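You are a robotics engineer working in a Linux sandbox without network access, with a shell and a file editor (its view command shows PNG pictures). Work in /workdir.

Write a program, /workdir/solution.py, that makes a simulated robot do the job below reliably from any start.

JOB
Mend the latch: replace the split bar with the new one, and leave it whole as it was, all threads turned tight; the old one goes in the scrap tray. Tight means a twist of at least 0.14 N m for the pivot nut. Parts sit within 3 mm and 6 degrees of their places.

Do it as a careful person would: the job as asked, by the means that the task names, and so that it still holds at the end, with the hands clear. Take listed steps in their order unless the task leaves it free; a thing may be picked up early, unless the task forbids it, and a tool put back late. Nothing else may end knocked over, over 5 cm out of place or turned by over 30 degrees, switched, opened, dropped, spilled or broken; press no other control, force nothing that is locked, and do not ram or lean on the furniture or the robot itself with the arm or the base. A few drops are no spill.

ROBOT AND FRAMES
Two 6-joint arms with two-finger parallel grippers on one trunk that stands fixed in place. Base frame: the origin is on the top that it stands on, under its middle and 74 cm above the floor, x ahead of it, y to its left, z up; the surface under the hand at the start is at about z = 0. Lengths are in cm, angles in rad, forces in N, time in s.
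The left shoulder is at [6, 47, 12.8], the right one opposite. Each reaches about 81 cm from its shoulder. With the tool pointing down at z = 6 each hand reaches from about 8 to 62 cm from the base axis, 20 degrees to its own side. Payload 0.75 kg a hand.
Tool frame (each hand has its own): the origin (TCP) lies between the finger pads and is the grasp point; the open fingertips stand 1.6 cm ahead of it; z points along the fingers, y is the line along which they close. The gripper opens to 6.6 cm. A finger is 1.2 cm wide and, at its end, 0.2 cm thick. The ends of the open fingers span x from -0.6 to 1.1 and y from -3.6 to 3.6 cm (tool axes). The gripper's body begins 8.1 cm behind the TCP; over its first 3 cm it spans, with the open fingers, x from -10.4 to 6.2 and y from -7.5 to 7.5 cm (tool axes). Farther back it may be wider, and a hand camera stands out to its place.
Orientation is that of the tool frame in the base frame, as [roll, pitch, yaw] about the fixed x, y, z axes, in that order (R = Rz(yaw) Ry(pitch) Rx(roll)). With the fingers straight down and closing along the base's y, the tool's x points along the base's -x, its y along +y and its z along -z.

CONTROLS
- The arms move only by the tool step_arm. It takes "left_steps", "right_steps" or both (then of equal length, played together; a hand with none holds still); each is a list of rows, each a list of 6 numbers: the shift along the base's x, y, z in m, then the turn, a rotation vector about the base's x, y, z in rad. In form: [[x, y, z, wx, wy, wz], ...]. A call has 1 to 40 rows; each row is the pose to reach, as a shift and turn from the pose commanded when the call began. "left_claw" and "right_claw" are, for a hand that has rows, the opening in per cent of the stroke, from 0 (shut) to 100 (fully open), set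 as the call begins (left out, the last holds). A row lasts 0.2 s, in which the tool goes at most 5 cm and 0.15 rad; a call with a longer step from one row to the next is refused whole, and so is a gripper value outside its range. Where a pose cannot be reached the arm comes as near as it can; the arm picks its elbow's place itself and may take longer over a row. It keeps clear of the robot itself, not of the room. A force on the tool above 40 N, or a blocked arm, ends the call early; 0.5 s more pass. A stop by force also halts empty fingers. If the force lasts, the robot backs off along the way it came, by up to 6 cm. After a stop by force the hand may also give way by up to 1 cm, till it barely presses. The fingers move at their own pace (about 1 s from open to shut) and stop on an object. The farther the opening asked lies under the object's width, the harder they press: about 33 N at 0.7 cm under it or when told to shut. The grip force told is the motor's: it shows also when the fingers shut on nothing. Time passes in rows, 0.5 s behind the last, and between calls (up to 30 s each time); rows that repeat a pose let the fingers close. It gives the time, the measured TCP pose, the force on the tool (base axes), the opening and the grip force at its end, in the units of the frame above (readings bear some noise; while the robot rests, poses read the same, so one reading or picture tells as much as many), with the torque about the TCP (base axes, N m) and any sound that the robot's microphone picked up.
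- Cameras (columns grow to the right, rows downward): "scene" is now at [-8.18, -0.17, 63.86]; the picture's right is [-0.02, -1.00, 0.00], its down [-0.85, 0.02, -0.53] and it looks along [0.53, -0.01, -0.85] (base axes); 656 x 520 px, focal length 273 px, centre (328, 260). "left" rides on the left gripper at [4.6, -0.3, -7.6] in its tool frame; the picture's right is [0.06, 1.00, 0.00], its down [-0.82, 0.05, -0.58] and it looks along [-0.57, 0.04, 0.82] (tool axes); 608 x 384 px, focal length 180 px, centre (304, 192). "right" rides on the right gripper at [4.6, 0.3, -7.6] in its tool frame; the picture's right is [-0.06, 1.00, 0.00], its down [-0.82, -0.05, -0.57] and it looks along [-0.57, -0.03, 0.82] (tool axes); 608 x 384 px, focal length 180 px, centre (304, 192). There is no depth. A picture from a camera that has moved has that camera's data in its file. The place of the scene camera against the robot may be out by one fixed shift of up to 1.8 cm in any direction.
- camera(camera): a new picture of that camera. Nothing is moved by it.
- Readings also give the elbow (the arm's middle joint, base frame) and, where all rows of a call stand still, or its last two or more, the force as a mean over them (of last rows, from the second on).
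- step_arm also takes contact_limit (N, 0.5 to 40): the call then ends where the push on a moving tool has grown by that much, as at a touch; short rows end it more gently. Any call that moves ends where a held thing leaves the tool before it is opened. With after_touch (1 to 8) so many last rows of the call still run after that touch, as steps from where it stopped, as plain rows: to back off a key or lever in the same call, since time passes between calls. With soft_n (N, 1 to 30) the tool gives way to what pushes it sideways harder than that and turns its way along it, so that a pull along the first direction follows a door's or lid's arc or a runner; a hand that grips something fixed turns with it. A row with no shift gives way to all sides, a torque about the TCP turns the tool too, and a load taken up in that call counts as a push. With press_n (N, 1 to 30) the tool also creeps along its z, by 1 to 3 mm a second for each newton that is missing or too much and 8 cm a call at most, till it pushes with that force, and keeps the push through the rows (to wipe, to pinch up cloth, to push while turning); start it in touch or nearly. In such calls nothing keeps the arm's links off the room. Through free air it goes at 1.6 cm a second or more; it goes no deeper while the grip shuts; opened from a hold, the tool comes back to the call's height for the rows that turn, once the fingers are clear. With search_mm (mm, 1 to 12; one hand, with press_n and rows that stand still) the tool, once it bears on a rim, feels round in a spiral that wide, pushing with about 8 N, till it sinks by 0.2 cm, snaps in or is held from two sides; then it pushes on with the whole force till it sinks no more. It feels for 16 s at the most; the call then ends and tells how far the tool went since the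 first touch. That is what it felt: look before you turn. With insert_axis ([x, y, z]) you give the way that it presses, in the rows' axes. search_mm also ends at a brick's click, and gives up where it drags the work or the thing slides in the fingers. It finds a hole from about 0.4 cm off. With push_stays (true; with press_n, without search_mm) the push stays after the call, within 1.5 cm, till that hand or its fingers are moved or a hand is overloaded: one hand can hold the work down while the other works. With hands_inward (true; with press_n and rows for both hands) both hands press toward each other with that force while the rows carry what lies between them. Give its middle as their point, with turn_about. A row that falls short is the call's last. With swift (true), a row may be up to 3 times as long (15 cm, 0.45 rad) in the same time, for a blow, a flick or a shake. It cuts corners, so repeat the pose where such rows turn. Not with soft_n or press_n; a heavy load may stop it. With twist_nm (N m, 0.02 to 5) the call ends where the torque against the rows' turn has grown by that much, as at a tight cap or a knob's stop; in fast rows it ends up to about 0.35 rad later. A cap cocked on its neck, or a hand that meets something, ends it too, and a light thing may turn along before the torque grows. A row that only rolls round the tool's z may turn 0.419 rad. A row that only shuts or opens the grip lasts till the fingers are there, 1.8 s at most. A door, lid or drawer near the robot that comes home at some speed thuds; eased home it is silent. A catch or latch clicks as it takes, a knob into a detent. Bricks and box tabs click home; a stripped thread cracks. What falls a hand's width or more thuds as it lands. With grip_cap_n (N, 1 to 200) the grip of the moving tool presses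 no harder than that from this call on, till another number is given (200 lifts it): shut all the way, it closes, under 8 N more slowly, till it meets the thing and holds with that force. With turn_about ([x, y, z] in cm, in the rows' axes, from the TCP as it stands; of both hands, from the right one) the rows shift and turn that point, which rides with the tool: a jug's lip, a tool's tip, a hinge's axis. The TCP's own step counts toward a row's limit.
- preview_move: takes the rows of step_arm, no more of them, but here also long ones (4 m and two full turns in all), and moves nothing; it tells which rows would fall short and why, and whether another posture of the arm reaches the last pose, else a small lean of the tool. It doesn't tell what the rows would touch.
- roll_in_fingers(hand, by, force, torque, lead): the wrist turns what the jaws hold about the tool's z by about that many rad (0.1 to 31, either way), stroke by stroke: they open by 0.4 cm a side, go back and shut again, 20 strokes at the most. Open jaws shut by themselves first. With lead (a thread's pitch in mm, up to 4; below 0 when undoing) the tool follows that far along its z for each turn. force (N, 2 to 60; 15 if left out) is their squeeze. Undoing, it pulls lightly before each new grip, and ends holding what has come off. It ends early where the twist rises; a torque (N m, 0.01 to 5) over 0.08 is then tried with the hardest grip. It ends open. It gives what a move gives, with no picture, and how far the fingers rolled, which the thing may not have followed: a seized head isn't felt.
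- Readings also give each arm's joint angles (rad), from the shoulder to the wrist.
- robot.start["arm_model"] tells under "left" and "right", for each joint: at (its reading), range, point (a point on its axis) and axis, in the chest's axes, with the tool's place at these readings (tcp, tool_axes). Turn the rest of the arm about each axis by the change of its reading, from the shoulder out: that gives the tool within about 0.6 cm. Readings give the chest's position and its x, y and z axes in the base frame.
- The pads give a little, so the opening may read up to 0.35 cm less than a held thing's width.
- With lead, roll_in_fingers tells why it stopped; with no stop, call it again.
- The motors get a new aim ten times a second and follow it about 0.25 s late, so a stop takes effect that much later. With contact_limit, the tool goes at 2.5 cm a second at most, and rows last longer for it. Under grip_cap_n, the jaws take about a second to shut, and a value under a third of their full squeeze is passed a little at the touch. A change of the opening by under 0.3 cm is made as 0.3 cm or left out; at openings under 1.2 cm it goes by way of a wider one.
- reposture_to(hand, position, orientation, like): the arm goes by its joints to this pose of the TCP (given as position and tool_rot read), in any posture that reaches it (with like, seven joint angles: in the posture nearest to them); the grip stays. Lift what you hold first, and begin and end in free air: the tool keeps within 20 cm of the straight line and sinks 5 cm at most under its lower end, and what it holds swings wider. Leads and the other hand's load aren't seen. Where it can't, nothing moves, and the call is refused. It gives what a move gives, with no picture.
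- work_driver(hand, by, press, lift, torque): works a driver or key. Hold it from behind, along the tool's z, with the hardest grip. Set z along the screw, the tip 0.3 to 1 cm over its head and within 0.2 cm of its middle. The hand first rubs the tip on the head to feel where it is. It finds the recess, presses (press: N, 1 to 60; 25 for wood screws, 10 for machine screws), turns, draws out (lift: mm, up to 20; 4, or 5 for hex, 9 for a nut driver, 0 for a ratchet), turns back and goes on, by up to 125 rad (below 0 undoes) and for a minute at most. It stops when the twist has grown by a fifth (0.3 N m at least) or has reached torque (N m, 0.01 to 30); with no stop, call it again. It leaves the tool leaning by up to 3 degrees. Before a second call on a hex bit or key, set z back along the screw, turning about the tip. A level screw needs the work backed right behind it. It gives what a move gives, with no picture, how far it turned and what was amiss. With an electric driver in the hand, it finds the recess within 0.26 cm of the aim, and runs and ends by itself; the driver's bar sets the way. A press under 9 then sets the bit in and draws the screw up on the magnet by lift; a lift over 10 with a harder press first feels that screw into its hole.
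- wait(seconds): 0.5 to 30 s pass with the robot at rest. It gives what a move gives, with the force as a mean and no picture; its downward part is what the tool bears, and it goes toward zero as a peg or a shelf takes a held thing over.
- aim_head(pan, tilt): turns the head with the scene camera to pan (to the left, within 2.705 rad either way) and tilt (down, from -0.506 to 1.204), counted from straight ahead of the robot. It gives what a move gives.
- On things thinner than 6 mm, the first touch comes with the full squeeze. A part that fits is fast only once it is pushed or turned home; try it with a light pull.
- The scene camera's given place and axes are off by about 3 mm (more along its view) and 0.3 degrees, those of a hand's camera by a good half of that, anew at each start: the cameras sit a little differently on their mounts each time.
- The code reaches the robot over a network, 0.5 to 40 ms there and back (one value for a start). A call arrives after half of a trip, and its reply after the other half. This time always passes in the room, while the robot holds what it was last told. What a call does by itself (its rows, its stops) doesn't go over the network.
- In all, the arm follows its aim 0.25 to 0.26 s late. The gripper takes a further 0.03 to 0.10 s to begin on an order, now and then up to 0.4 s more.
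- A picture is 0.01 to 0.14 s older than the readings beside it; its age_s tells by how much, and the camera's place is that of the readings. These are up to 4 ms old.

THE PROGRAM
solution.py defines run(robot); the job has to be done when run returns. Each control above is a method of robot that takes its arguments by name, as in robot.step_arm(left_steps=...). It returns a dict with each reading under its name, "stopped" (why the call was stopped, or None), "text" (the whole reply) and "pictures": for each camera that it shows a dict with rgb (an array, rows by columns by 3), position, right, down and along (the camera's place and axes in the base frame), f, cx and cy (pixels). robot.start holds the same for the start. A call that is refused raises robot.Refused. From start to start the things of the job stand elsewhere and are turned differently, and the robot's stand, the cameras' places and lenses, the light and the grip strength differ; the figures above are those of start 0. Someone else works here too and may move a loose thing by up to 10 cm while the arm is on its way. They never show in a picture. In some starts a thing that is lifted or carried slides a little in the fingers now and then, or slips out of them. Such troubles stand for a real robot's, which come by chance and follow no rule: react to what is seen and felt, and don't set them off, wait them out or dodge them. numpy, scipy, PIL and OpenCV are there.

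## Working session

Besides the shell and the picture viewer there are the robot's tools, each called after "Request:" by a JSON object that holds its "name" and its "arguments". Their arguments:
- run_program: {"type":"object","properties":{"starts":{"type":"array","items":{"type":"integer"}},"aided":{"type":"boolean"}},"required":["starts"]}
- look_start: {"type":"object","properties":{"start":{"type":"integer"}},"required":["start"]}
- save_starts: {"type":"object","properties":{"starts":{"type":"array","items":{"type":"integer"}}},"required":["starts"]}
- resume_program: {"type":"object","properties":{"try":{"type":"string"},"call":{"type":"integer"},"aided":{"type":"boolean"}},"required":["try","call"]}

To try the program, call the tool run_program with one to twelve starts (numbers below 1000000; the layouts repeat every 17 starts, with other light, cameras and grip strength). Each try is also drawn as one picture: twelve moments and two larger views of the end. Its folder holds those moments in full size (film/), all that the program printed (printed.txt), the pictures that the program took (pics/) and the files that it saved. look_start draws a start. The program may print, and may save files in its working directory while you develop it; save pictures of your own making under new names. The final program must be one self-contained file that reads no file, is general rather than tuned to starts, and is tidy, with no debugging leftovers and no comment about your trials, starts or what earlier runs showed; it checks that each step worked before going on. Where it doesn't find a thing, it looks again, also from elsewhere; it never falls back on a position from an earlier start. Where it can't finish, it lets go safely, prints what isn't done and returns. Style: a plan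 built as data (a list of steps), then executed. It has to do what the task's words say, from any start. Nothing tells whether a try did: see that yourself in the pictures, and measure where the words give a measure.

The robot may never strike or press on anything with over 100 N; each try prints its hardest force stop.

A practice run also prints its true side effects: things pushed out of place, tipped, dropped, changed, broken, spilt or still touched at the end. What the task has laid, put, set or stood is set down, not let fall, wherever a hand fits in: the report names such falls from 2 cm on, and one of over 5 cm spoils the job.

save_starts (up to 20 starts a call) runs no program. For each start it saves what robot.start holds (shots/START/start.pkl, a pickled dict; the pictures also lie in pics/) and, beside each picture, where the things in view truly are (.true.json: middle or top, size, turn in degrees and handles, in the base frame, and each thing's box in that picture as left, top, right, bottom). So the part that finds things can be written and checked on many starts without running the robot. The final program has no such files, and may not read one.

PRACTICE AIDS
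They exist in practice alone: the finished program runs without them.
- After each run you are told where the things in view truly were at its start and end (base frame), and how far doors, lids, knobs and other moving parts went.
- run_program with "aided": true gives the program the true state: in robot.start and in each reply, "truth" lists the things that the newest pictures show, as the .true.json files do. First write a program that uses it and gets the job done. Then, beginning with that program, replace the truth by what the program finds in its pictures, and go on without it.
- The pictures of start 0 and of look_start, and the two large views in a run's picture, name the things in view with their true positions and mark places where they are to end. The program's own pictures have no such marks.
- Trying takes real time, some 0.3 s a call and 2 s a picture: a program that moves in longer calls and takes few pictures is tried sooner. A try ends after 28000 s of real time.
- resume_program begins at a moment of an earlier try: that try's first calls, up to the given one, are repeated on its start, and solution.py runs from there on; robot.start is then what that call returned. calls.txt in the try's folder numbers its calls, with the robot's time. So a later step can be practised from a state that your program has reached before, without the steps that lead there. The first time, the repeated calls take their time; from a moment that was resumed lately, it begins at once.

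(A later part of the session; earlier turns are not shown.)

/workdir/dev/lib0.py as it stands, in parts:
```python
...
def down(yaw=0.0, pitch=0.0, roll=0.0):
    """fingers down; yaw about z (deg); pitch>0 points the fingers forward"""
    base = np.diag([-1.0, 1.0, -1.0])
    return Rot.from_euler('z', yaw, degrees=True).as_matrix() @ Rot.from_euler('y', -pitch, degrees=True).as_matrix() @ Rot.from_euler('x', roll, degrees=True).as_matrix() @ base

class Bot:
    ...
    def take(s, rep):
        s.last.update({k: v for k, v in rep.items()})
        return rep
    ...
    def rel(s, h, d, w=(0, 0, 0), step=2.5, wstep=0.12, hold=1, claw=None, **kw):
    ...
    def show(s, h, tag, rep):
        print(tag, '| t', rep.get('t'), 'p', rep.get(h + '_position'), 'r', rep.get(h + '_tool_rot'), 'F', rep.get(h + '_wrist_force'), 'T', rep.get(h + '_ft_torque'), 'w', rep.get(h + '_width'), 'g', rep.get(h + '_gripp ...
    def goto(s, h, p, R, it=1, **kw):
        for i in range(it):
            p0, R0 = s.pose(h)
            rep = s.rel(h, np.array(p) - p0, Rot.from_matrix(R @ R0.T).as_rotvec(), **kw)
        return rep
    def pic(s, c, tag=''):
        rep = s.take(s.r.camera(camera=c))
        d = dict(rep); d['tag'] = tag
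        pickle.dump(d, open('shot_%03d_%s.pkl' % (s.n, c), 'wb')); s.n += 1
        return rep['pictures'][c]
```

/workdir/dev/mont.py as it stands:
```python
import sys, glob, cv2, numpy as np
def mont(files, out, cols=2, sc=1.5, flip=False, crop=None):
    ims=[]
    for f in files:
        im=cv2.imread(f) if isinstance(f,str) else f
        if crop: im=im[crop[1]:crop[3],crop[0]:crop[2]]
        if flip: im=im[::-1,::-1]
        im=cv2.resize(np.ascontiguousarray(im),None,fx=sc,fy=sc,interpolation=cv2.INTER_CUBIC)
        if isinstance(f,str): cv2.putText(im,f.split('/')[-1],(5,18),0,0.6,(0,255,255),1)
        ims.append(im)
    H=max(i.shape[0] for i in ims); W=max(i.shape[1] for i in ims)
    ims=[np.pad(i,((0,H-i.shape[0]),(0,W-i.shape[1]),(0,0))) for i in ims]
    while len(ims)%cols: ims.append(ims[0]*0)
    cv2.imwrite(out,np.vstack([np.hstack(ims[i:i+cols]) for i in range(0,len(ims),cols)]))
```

View /workdir/v/a.png

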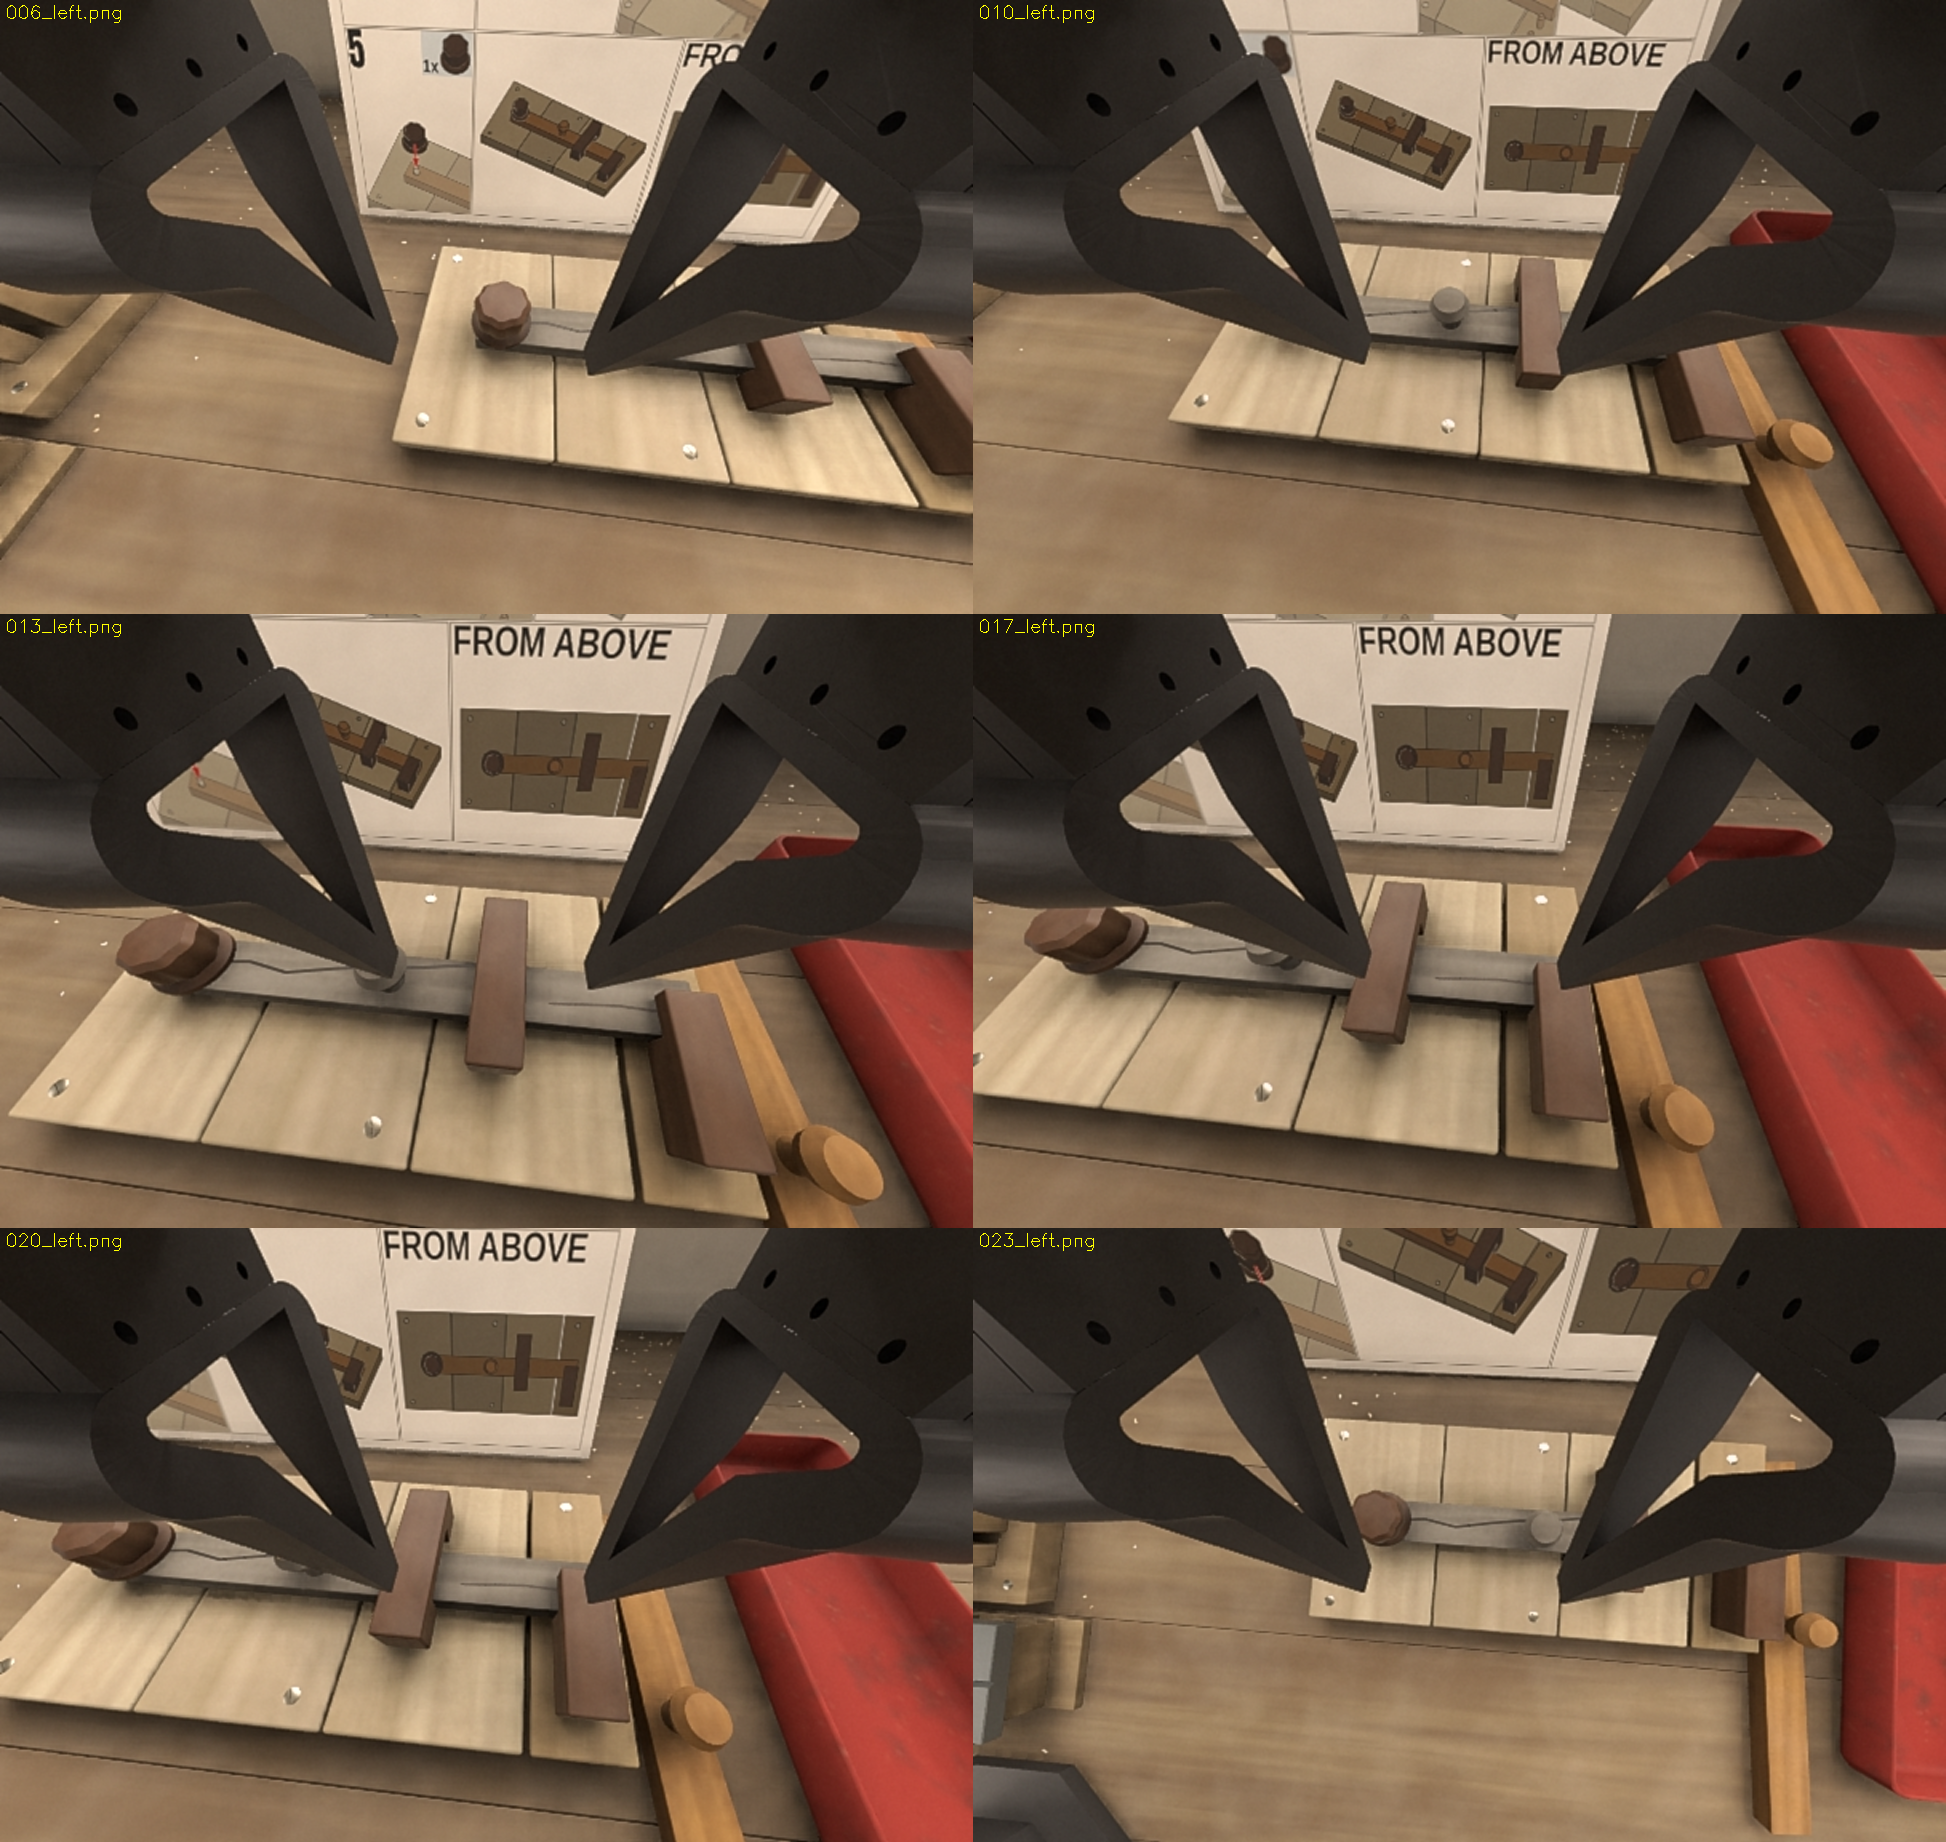

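View /workdir/v/b.png

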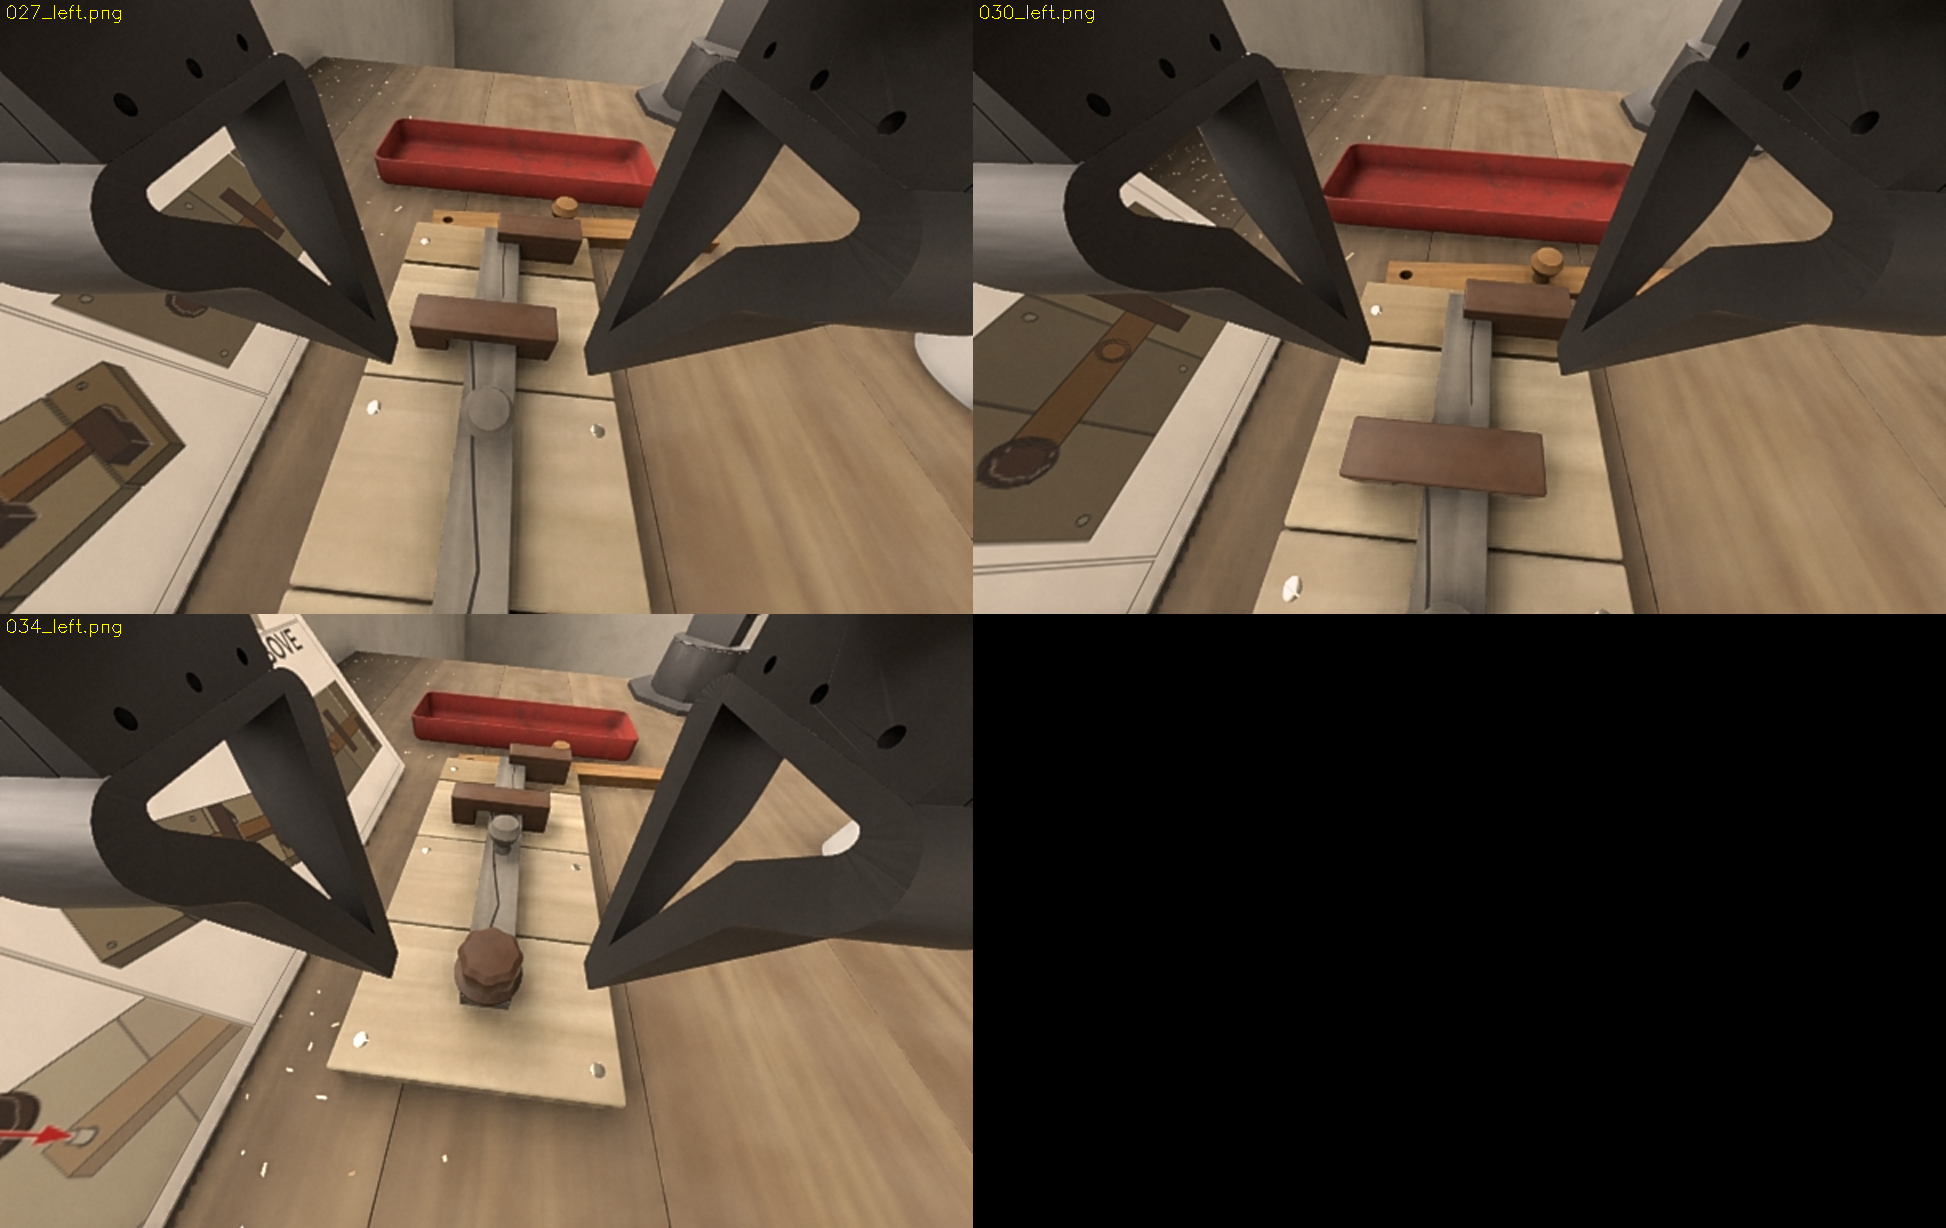

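View /workdir/v/c.png

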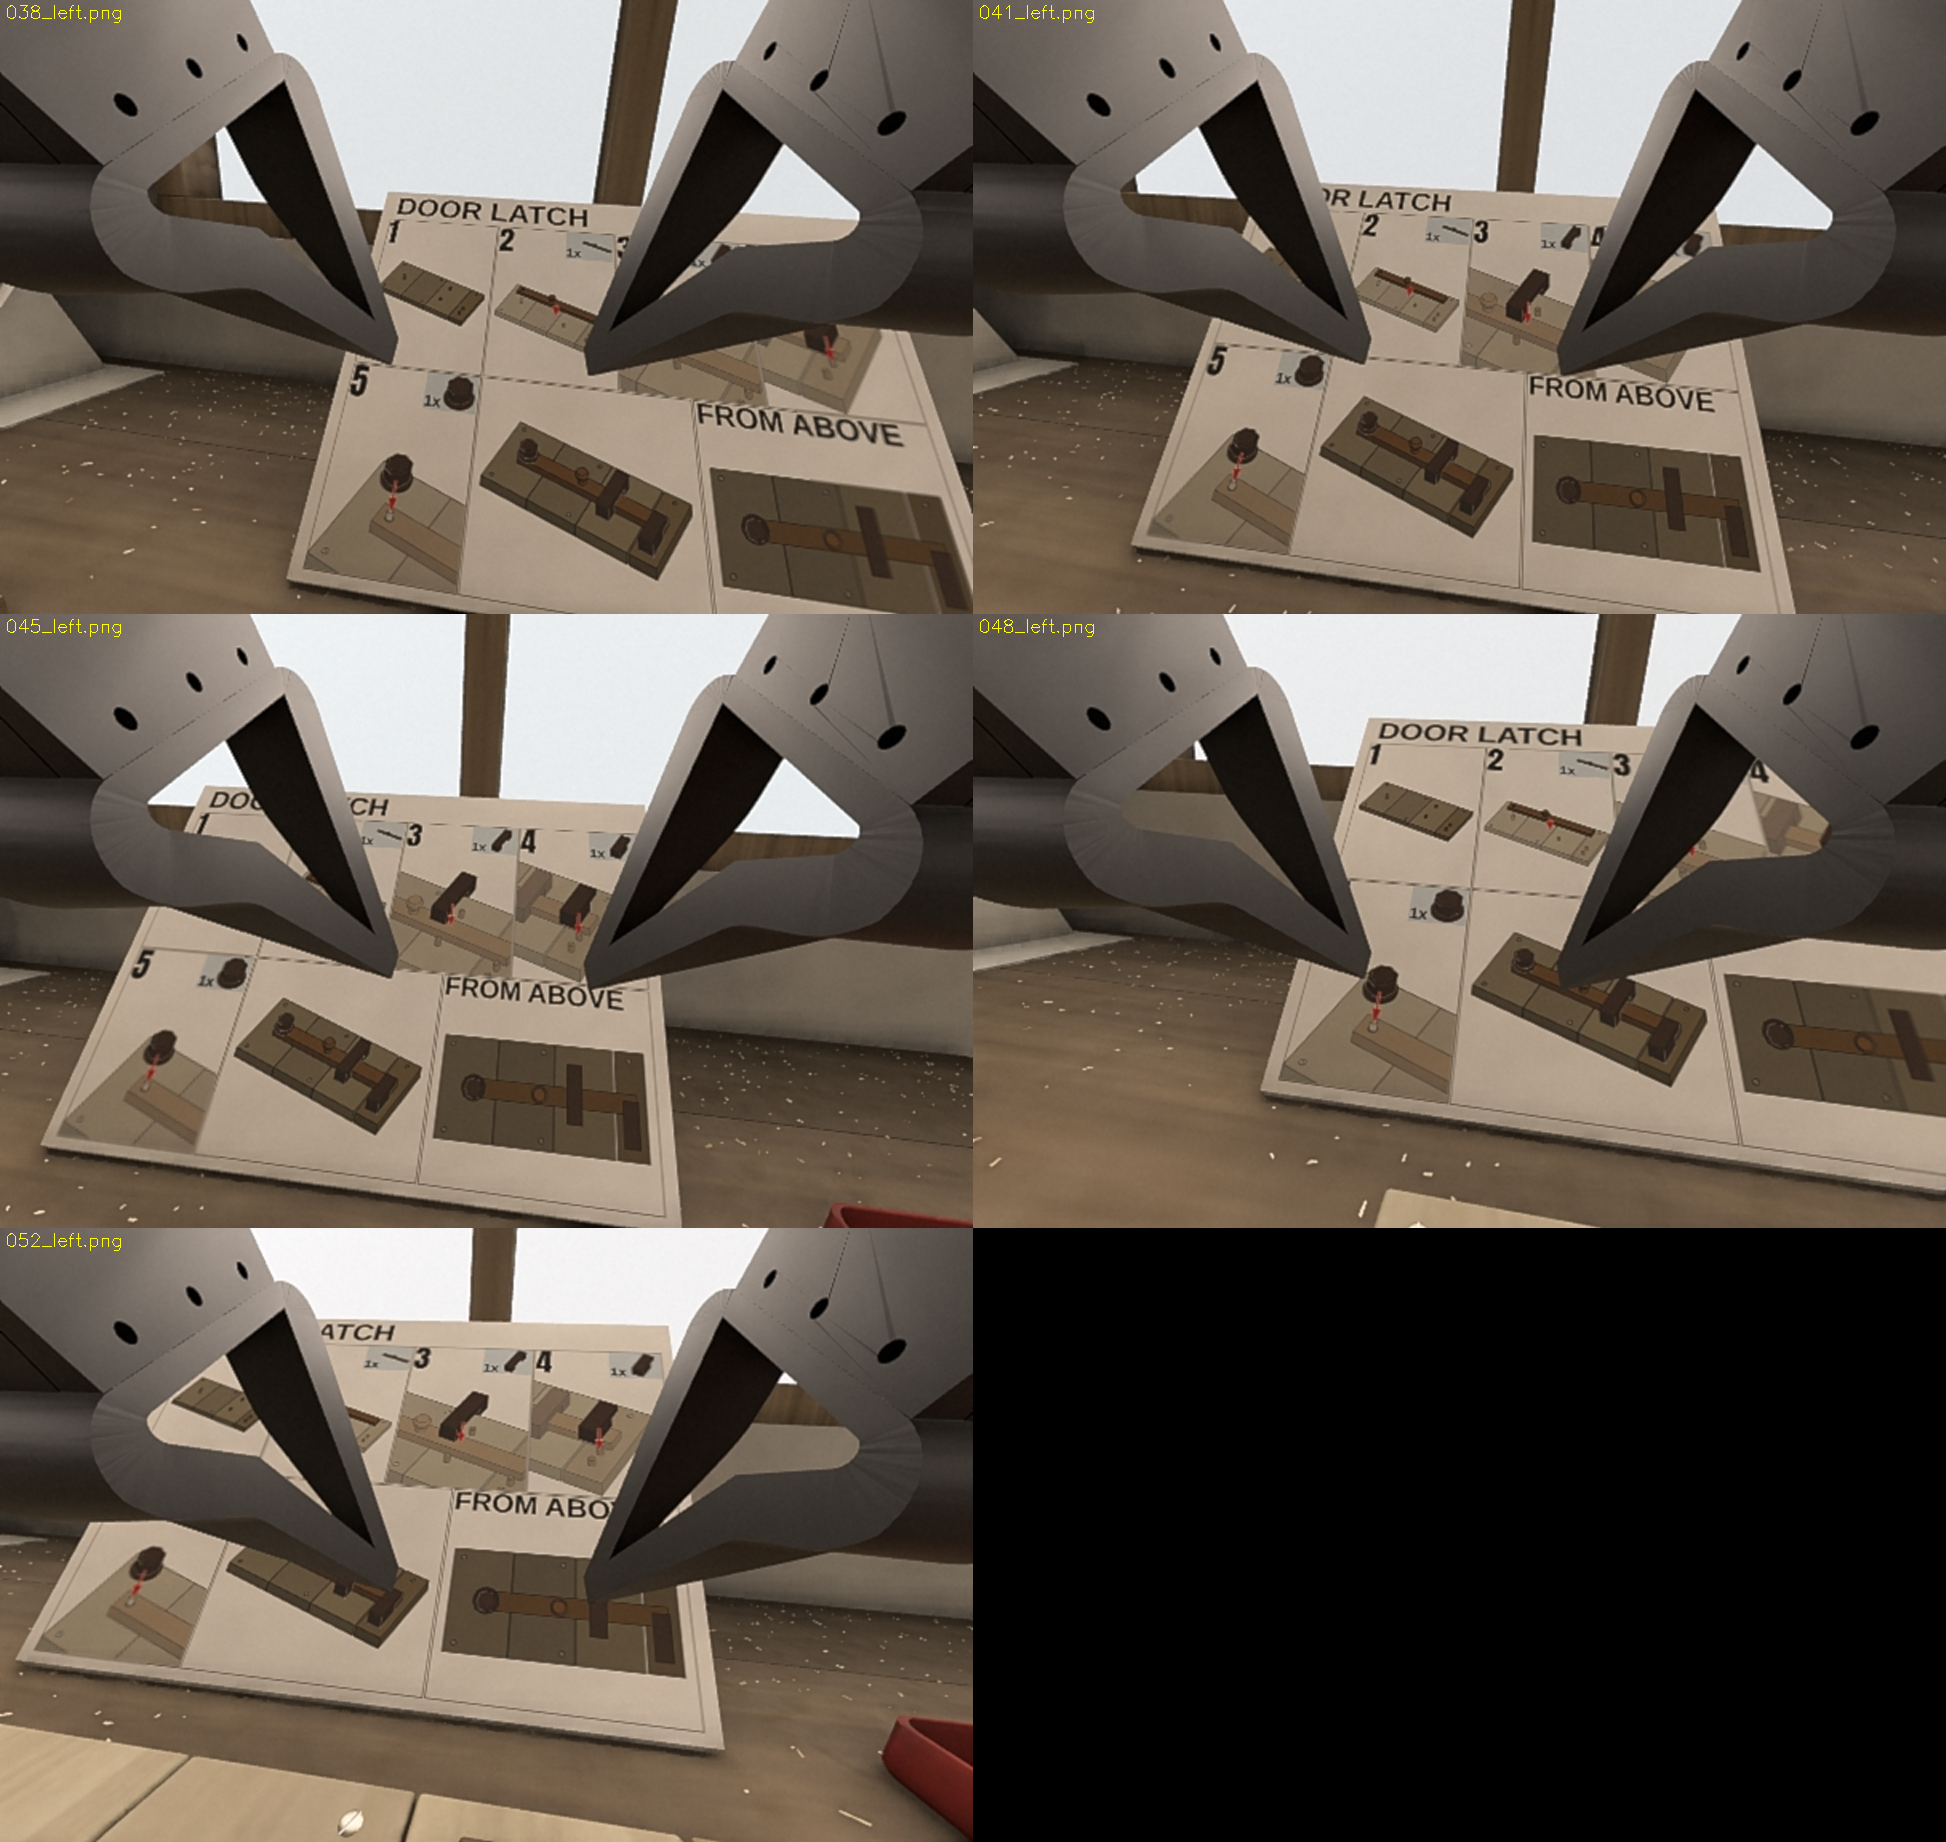

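```bash
cd /workdir; cat > dev/t1.py <<'EOF'
import pickle, numpy as np, cv2, glob, sys
sys.path.insert(0,'dev')
from mont import mont
def rect(p,z,x0,x1,y0,y1,s):
    xs=np.arange(x1,x0,-1/s); ys=np.arange(y1,y0,-1/s)
    X,Y=np.meshgrid(xs,ys,indexing='ij')
    P=np.stack([X,Y,X*0+z],-1)-p['position']
    d=P@p['along']
    u=p['cx']+p['f']*(P@p['right'])/d; v=p['cy']+p['f']*(P@p['down'])/d
    im=cv2.remap(p['rgb'],(u-.5).astype('f4'),(v-.5).astype('f4'),cv2.INTER_CUBIC)[...,::-1].copy()
    for x in range(int(x0),int(x1),2):
        r=int((x1-x)*s); cv2.line(im,(0,r),(15,r),(0,255,255),1); cv2.putText(im,str(x),(16,r+4),0,0.4,(0,255,255),1)
    for y in range(int(y0),int(y1),2):
        c=int((y1-y)*s); cv2.line(im,(c,0),(c,15),(0,255,255),1); cv2.putText(im,str(y),(c-6,28),0,0.4,(0,255,255),1)
    return im
if __name__=='__main__':
    fs=sorted(glob.glob('runs/002_start0/shot*.pkl'))
    ims=[]
    for f in [fs[i] for i in (0,2,3,6,7,9)]:
        d=pickle.load(open(f,'rb')); p=list(d['pictures'].values())[0]
        ims.append(rect(p,2.2,26,50,-14,26,24))
    mont(ims,'v/a.png',2,1)
    print(d.keys()); print(d['truth'][:2])
EOF
python3 dev/t1.py
```

```text
dict_keys(['stopped', 'text', 'taken', 'truth', 'pictures', 'tag'])
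[{'name': 'new bar', 'centre': [30.8, -11.5, 2.0], 'size': [27.0, 2.8, 4.0], 'yaw': -176.0, 'tilt': 0, 'foot_top_z': [0.0, 4.0]}, {'name': 'latch staple', 'centre': [38.3, 2.0, 3.6], 'size': [2.4, 8.4, 2.7], 'yaw': -90.0, 'tilt': 0, 'foot_top_z': [2.2, 4.9]}]
```

View /workdir/v/a.png

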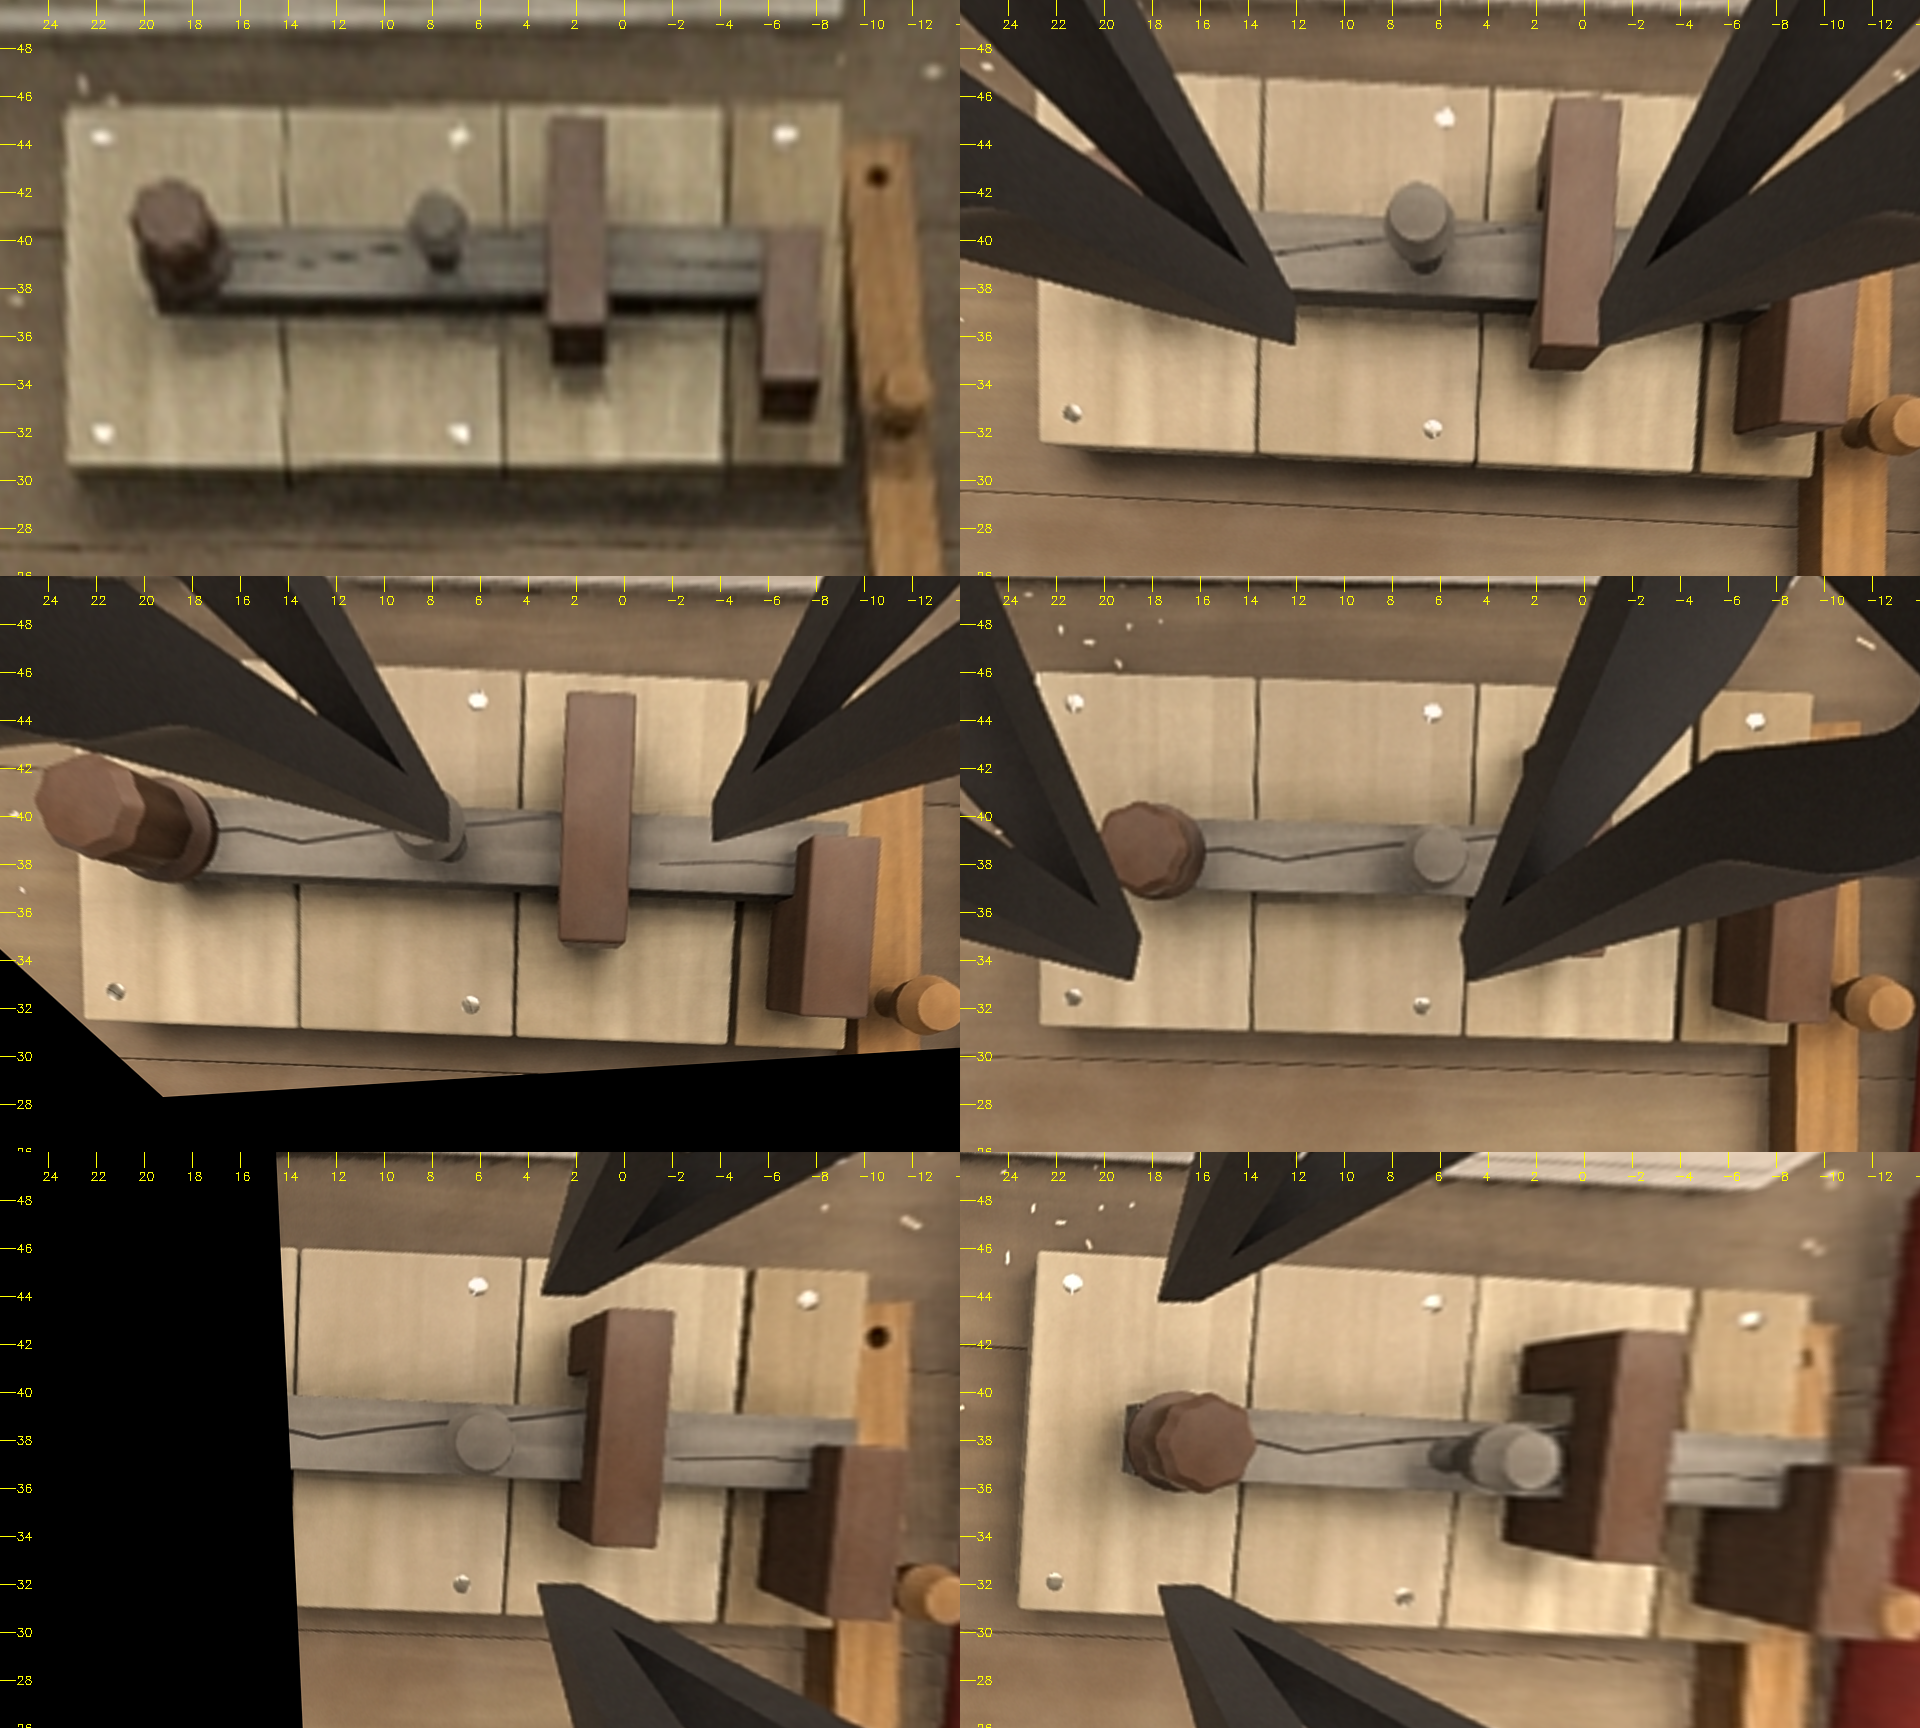

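```bash
cd /workdir; python3 - <<'EOF'
s=open('dev/lib0.py').read()
s=s.replace("d = dict(rep); d['tag'] = tag","d = dict(s.last); d.update(rep); d['tag'] = tag")
s+='''
    def call(s, h, name, **kw):
        rep = s.take(getattr(s.r, name)(**kw))
        s.show(h, '%s %s' % (name, kw), rep)
        known = ('t:', 'left_', 'right_', 'chest', 'head', 'left joints', 'right joints')
        print('   TEXT:', [l for l in rep['text'].split('\\n') if not l.startswith(known)])
        return rep
    def truth(s, *names):
        print('   truth', [(t['name'], t.get('centre'), t['yaw'], t.get('tilt')) for t in s.last.get('truth', []) if t['name'] in names])
'''
s=s.replace("list(rep.get('pictures', {})))","[l for l in rep['text'].split('\\n') if not l.startswith(('t:', 'left', 'right', 'chest', 'head'))])")
open('dev/lib0.py','w').write(s)
EOF
cat > dev/e2.py <<'EOF'
def run(robot):
    b = Bot(robot); L='left'
    b.goto('right', [25, -35, 25], down())
    b.goto(L, [37.3, 18.1, 10], down(), it=3)
    b.pic(L)
    b.goto(L, [37.3, 18.1, 6.2], down(), it=2, claw=70)
    b.pic(L)
    for i in range(4):
        rep = b.call(L, 'roll_in_fingers', hand=L, by=-12.0, lead=-1.25, force=25)
        b.pic(L); b.truth('pivot nut')
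        if b.last['left_gripper_force'] > 3: break
    b.rel(L, [0,0,4], step=0.5)
    b.pic(L); b.truth('pivot nut')
    b.pic('scene')
EOF
cat dev/lib0.py dev/e2.py > solution.py
```

```text
(no output)
```

Request:
{"name": "run_program", "arguments": {"starts": [0], "aided": true}}

```text
start 0: the program ran to its end; ended at 78 s after 13 calls; force stops 0; side effects: latch nut is still touched; picture: runs/003_start0/film.png
truly, at the start (base frame, cm): new bar middle [30.8, -11.5, 2.0], turned -176.0 degrees; latch staple middle [38.3, 2.0, 3.6], turned -90.0 degrees; latch keeper middle [35.0, -6.6, 3.6], turned -90.0 degrees; pivot nut middle [37.7, 18.0, 4.9], turned -90.0 degrees; split bar middle [37.7, 6.0, 4.2], turned -90.0 degrees; latch scrap top [36.7, -22.0, 0.4], turned -90.0 degrees; scrap tray middle [36.7, -22.0, 1.5], turned -90.0 degrees; latch leaflet middle [59.8, 11.9, 13.3], turned -89.0 degrees; front shoe middle [24.4, 47.1, 2.5], turned -90.0 degrees; shoe spring middle [26.3, 52.9, 1.4], turned -90.0 degrees; shoe spring middle [22.5, 52.9, 1.4], turned -90.0 degrees
truly, at the end (base frame, cm): new bar middle [30.8, -11.5, 2.0], turned -176.0 degrees; latch staple middle [38.3, 2.0, 3.6], turned -90.0 degrees; latch keeper middle [35.0, -6.6, 3.6], turned -90.0 degrees; pivot nut middle [37.7, 18.0, 4.9], turned 28.0 degrees; split bar middle [37.8, 6.0, 4.2], turned -89.0 degrees; latch scrap top [36.7, -22.0, 0.4], turned -90.0 degrees; latch leaflet middle [59.8, 11.9, 13.3], turned -89.0 degrees; scrap tray middle [36.7, -22.0, 1.5], turned -90.0 degrees; front shoe middle [24.4, 47.1, 2.5], turned -90.0 degrees; shoe spring middle [26.3, 52.9, 1.4], turned -90.0 degrees; shoe spring middle [22.5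, 52.9, 1.4], turned -90.0 degrees
rel [ -6.74 -19.73   2.44] [ 0.016 -0.014 -0.007] {} | t 2.6 p [24.8, -34.79, 25.37] r [3.135, 0.004, 3.138] F [2.2, 3.4, 3.0] T [-0.02, -0.07, -0.09] w 6.6 g 0.1 stop None []
rel [  5.     3.84 -12.5 ] [-0.017 -0.014  0.004] {} | t 4.5 p [36.83, 18.0, 10.72] r [-3.129, 0.005, -3.141] F [0.0, -1.1, 3.1] T [0.12, 0.01, 0.05] w 6.6 g 0.1 stop None []
rel [ 0.47  0.1  -0.72] [ 0.013  0.005 -0.001] {} | t 5.4 p [36.98, 18.3, 9.54] r [3.129, -0.014, 3.14] F [-6.0, 4.0, -0.4] T [-0.08, -0.01, 0.11] w 6.6 g 0.1 stop None []
rel [ 0.32 -0.2   0.46] [-0.013 -0.014  0.002] {} | t 6.4 p [37.32, 18.17, 9.73] r [3.138, -0.002, 3.14] F [-4.2, 3.4, -0.5] T [-0.01, 0.04, 0.08] w 6.6 g 0.0 stop None []
rel [-0.02 -0.07 -3.53] [-0.004 -0.002  0.002] {} | t 7.5 p [37.66, 17.95, 6.85] r [-3.128, 0.014, -3.14] F [-0.1, 0.2, 2.4] T [0.07, 0.07, 0.02] w 4.6 g 0.0 stop None []
rel [-0.36  0.15 -0.65] [ 0.014  0.014 -0.001] {} | t 8.4 p [37.47, 18.11, 6.06] r [3.141, -0.002, -3.141] F [-1.2, -0.1, 2.0] T [-0.06, -0.01, 0.08] w 4.6 g 0.1 stop None []
roll_in_fingers {'hand': 'left', 'by': -12.0, 'lead': -1.25, 'force': 25} | t 75.6 p [37.95, 17.63, 5.06] r [3.121, 0.025, -0.805] F [-0.2, -2.0, 3.5] T [0.11, -0.02, 0.0] w 3.59 g 22.3 stop the grip shut on nothing ['fingers rolled: -2.461', 'strokes: 3', 'stopped: the grip shut on nothing']
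   TEXT: ['fingers rolled: -2.461', 'strokes: 3', 'stopped: the grip shut on nothing']
   truth [('pivot nut', [37.7, 18.0, 4.9], 37.0, 0)]
rel [0. 0. 4.] [0. 0. 0.] {} | t 78.0 p [37.46, 17.94, 6.0] r [3.117, 0.079, -0.817] F [3.3, -5.1, -25.5] T [-0.02, -0.28, -0.14] w 2.99 g 33.0 stop None []
   truth [('pivot nut', [37.7, 18.0, 4.9], 28.0, 0)]
```

```bash
cd /workdir; python3 -c "
import sys; sys.path.insert(0,'dev')
from mont import *
f=sorted(glob.glob('runs/003_start0/pics/*_left.png'))[1:]
mont(f,'v/a.png',2,1.5,True)"; cat runs/003_start0/calls.txt
```

```text
1 2.6 s step_arm
2 4.5 s step_arm
3 5.4 s step_arm
4 6.4 s step_arm
5 6.4 s camera
6 7.5 s step_arm
7 8.4 s step_arm
8 8.5 s camera
9 75.6 s roll_in_fingers
10 75.6 s camera
11 78.0 s step_arm
12 78.0 s camera
13 78.0 s camera
```

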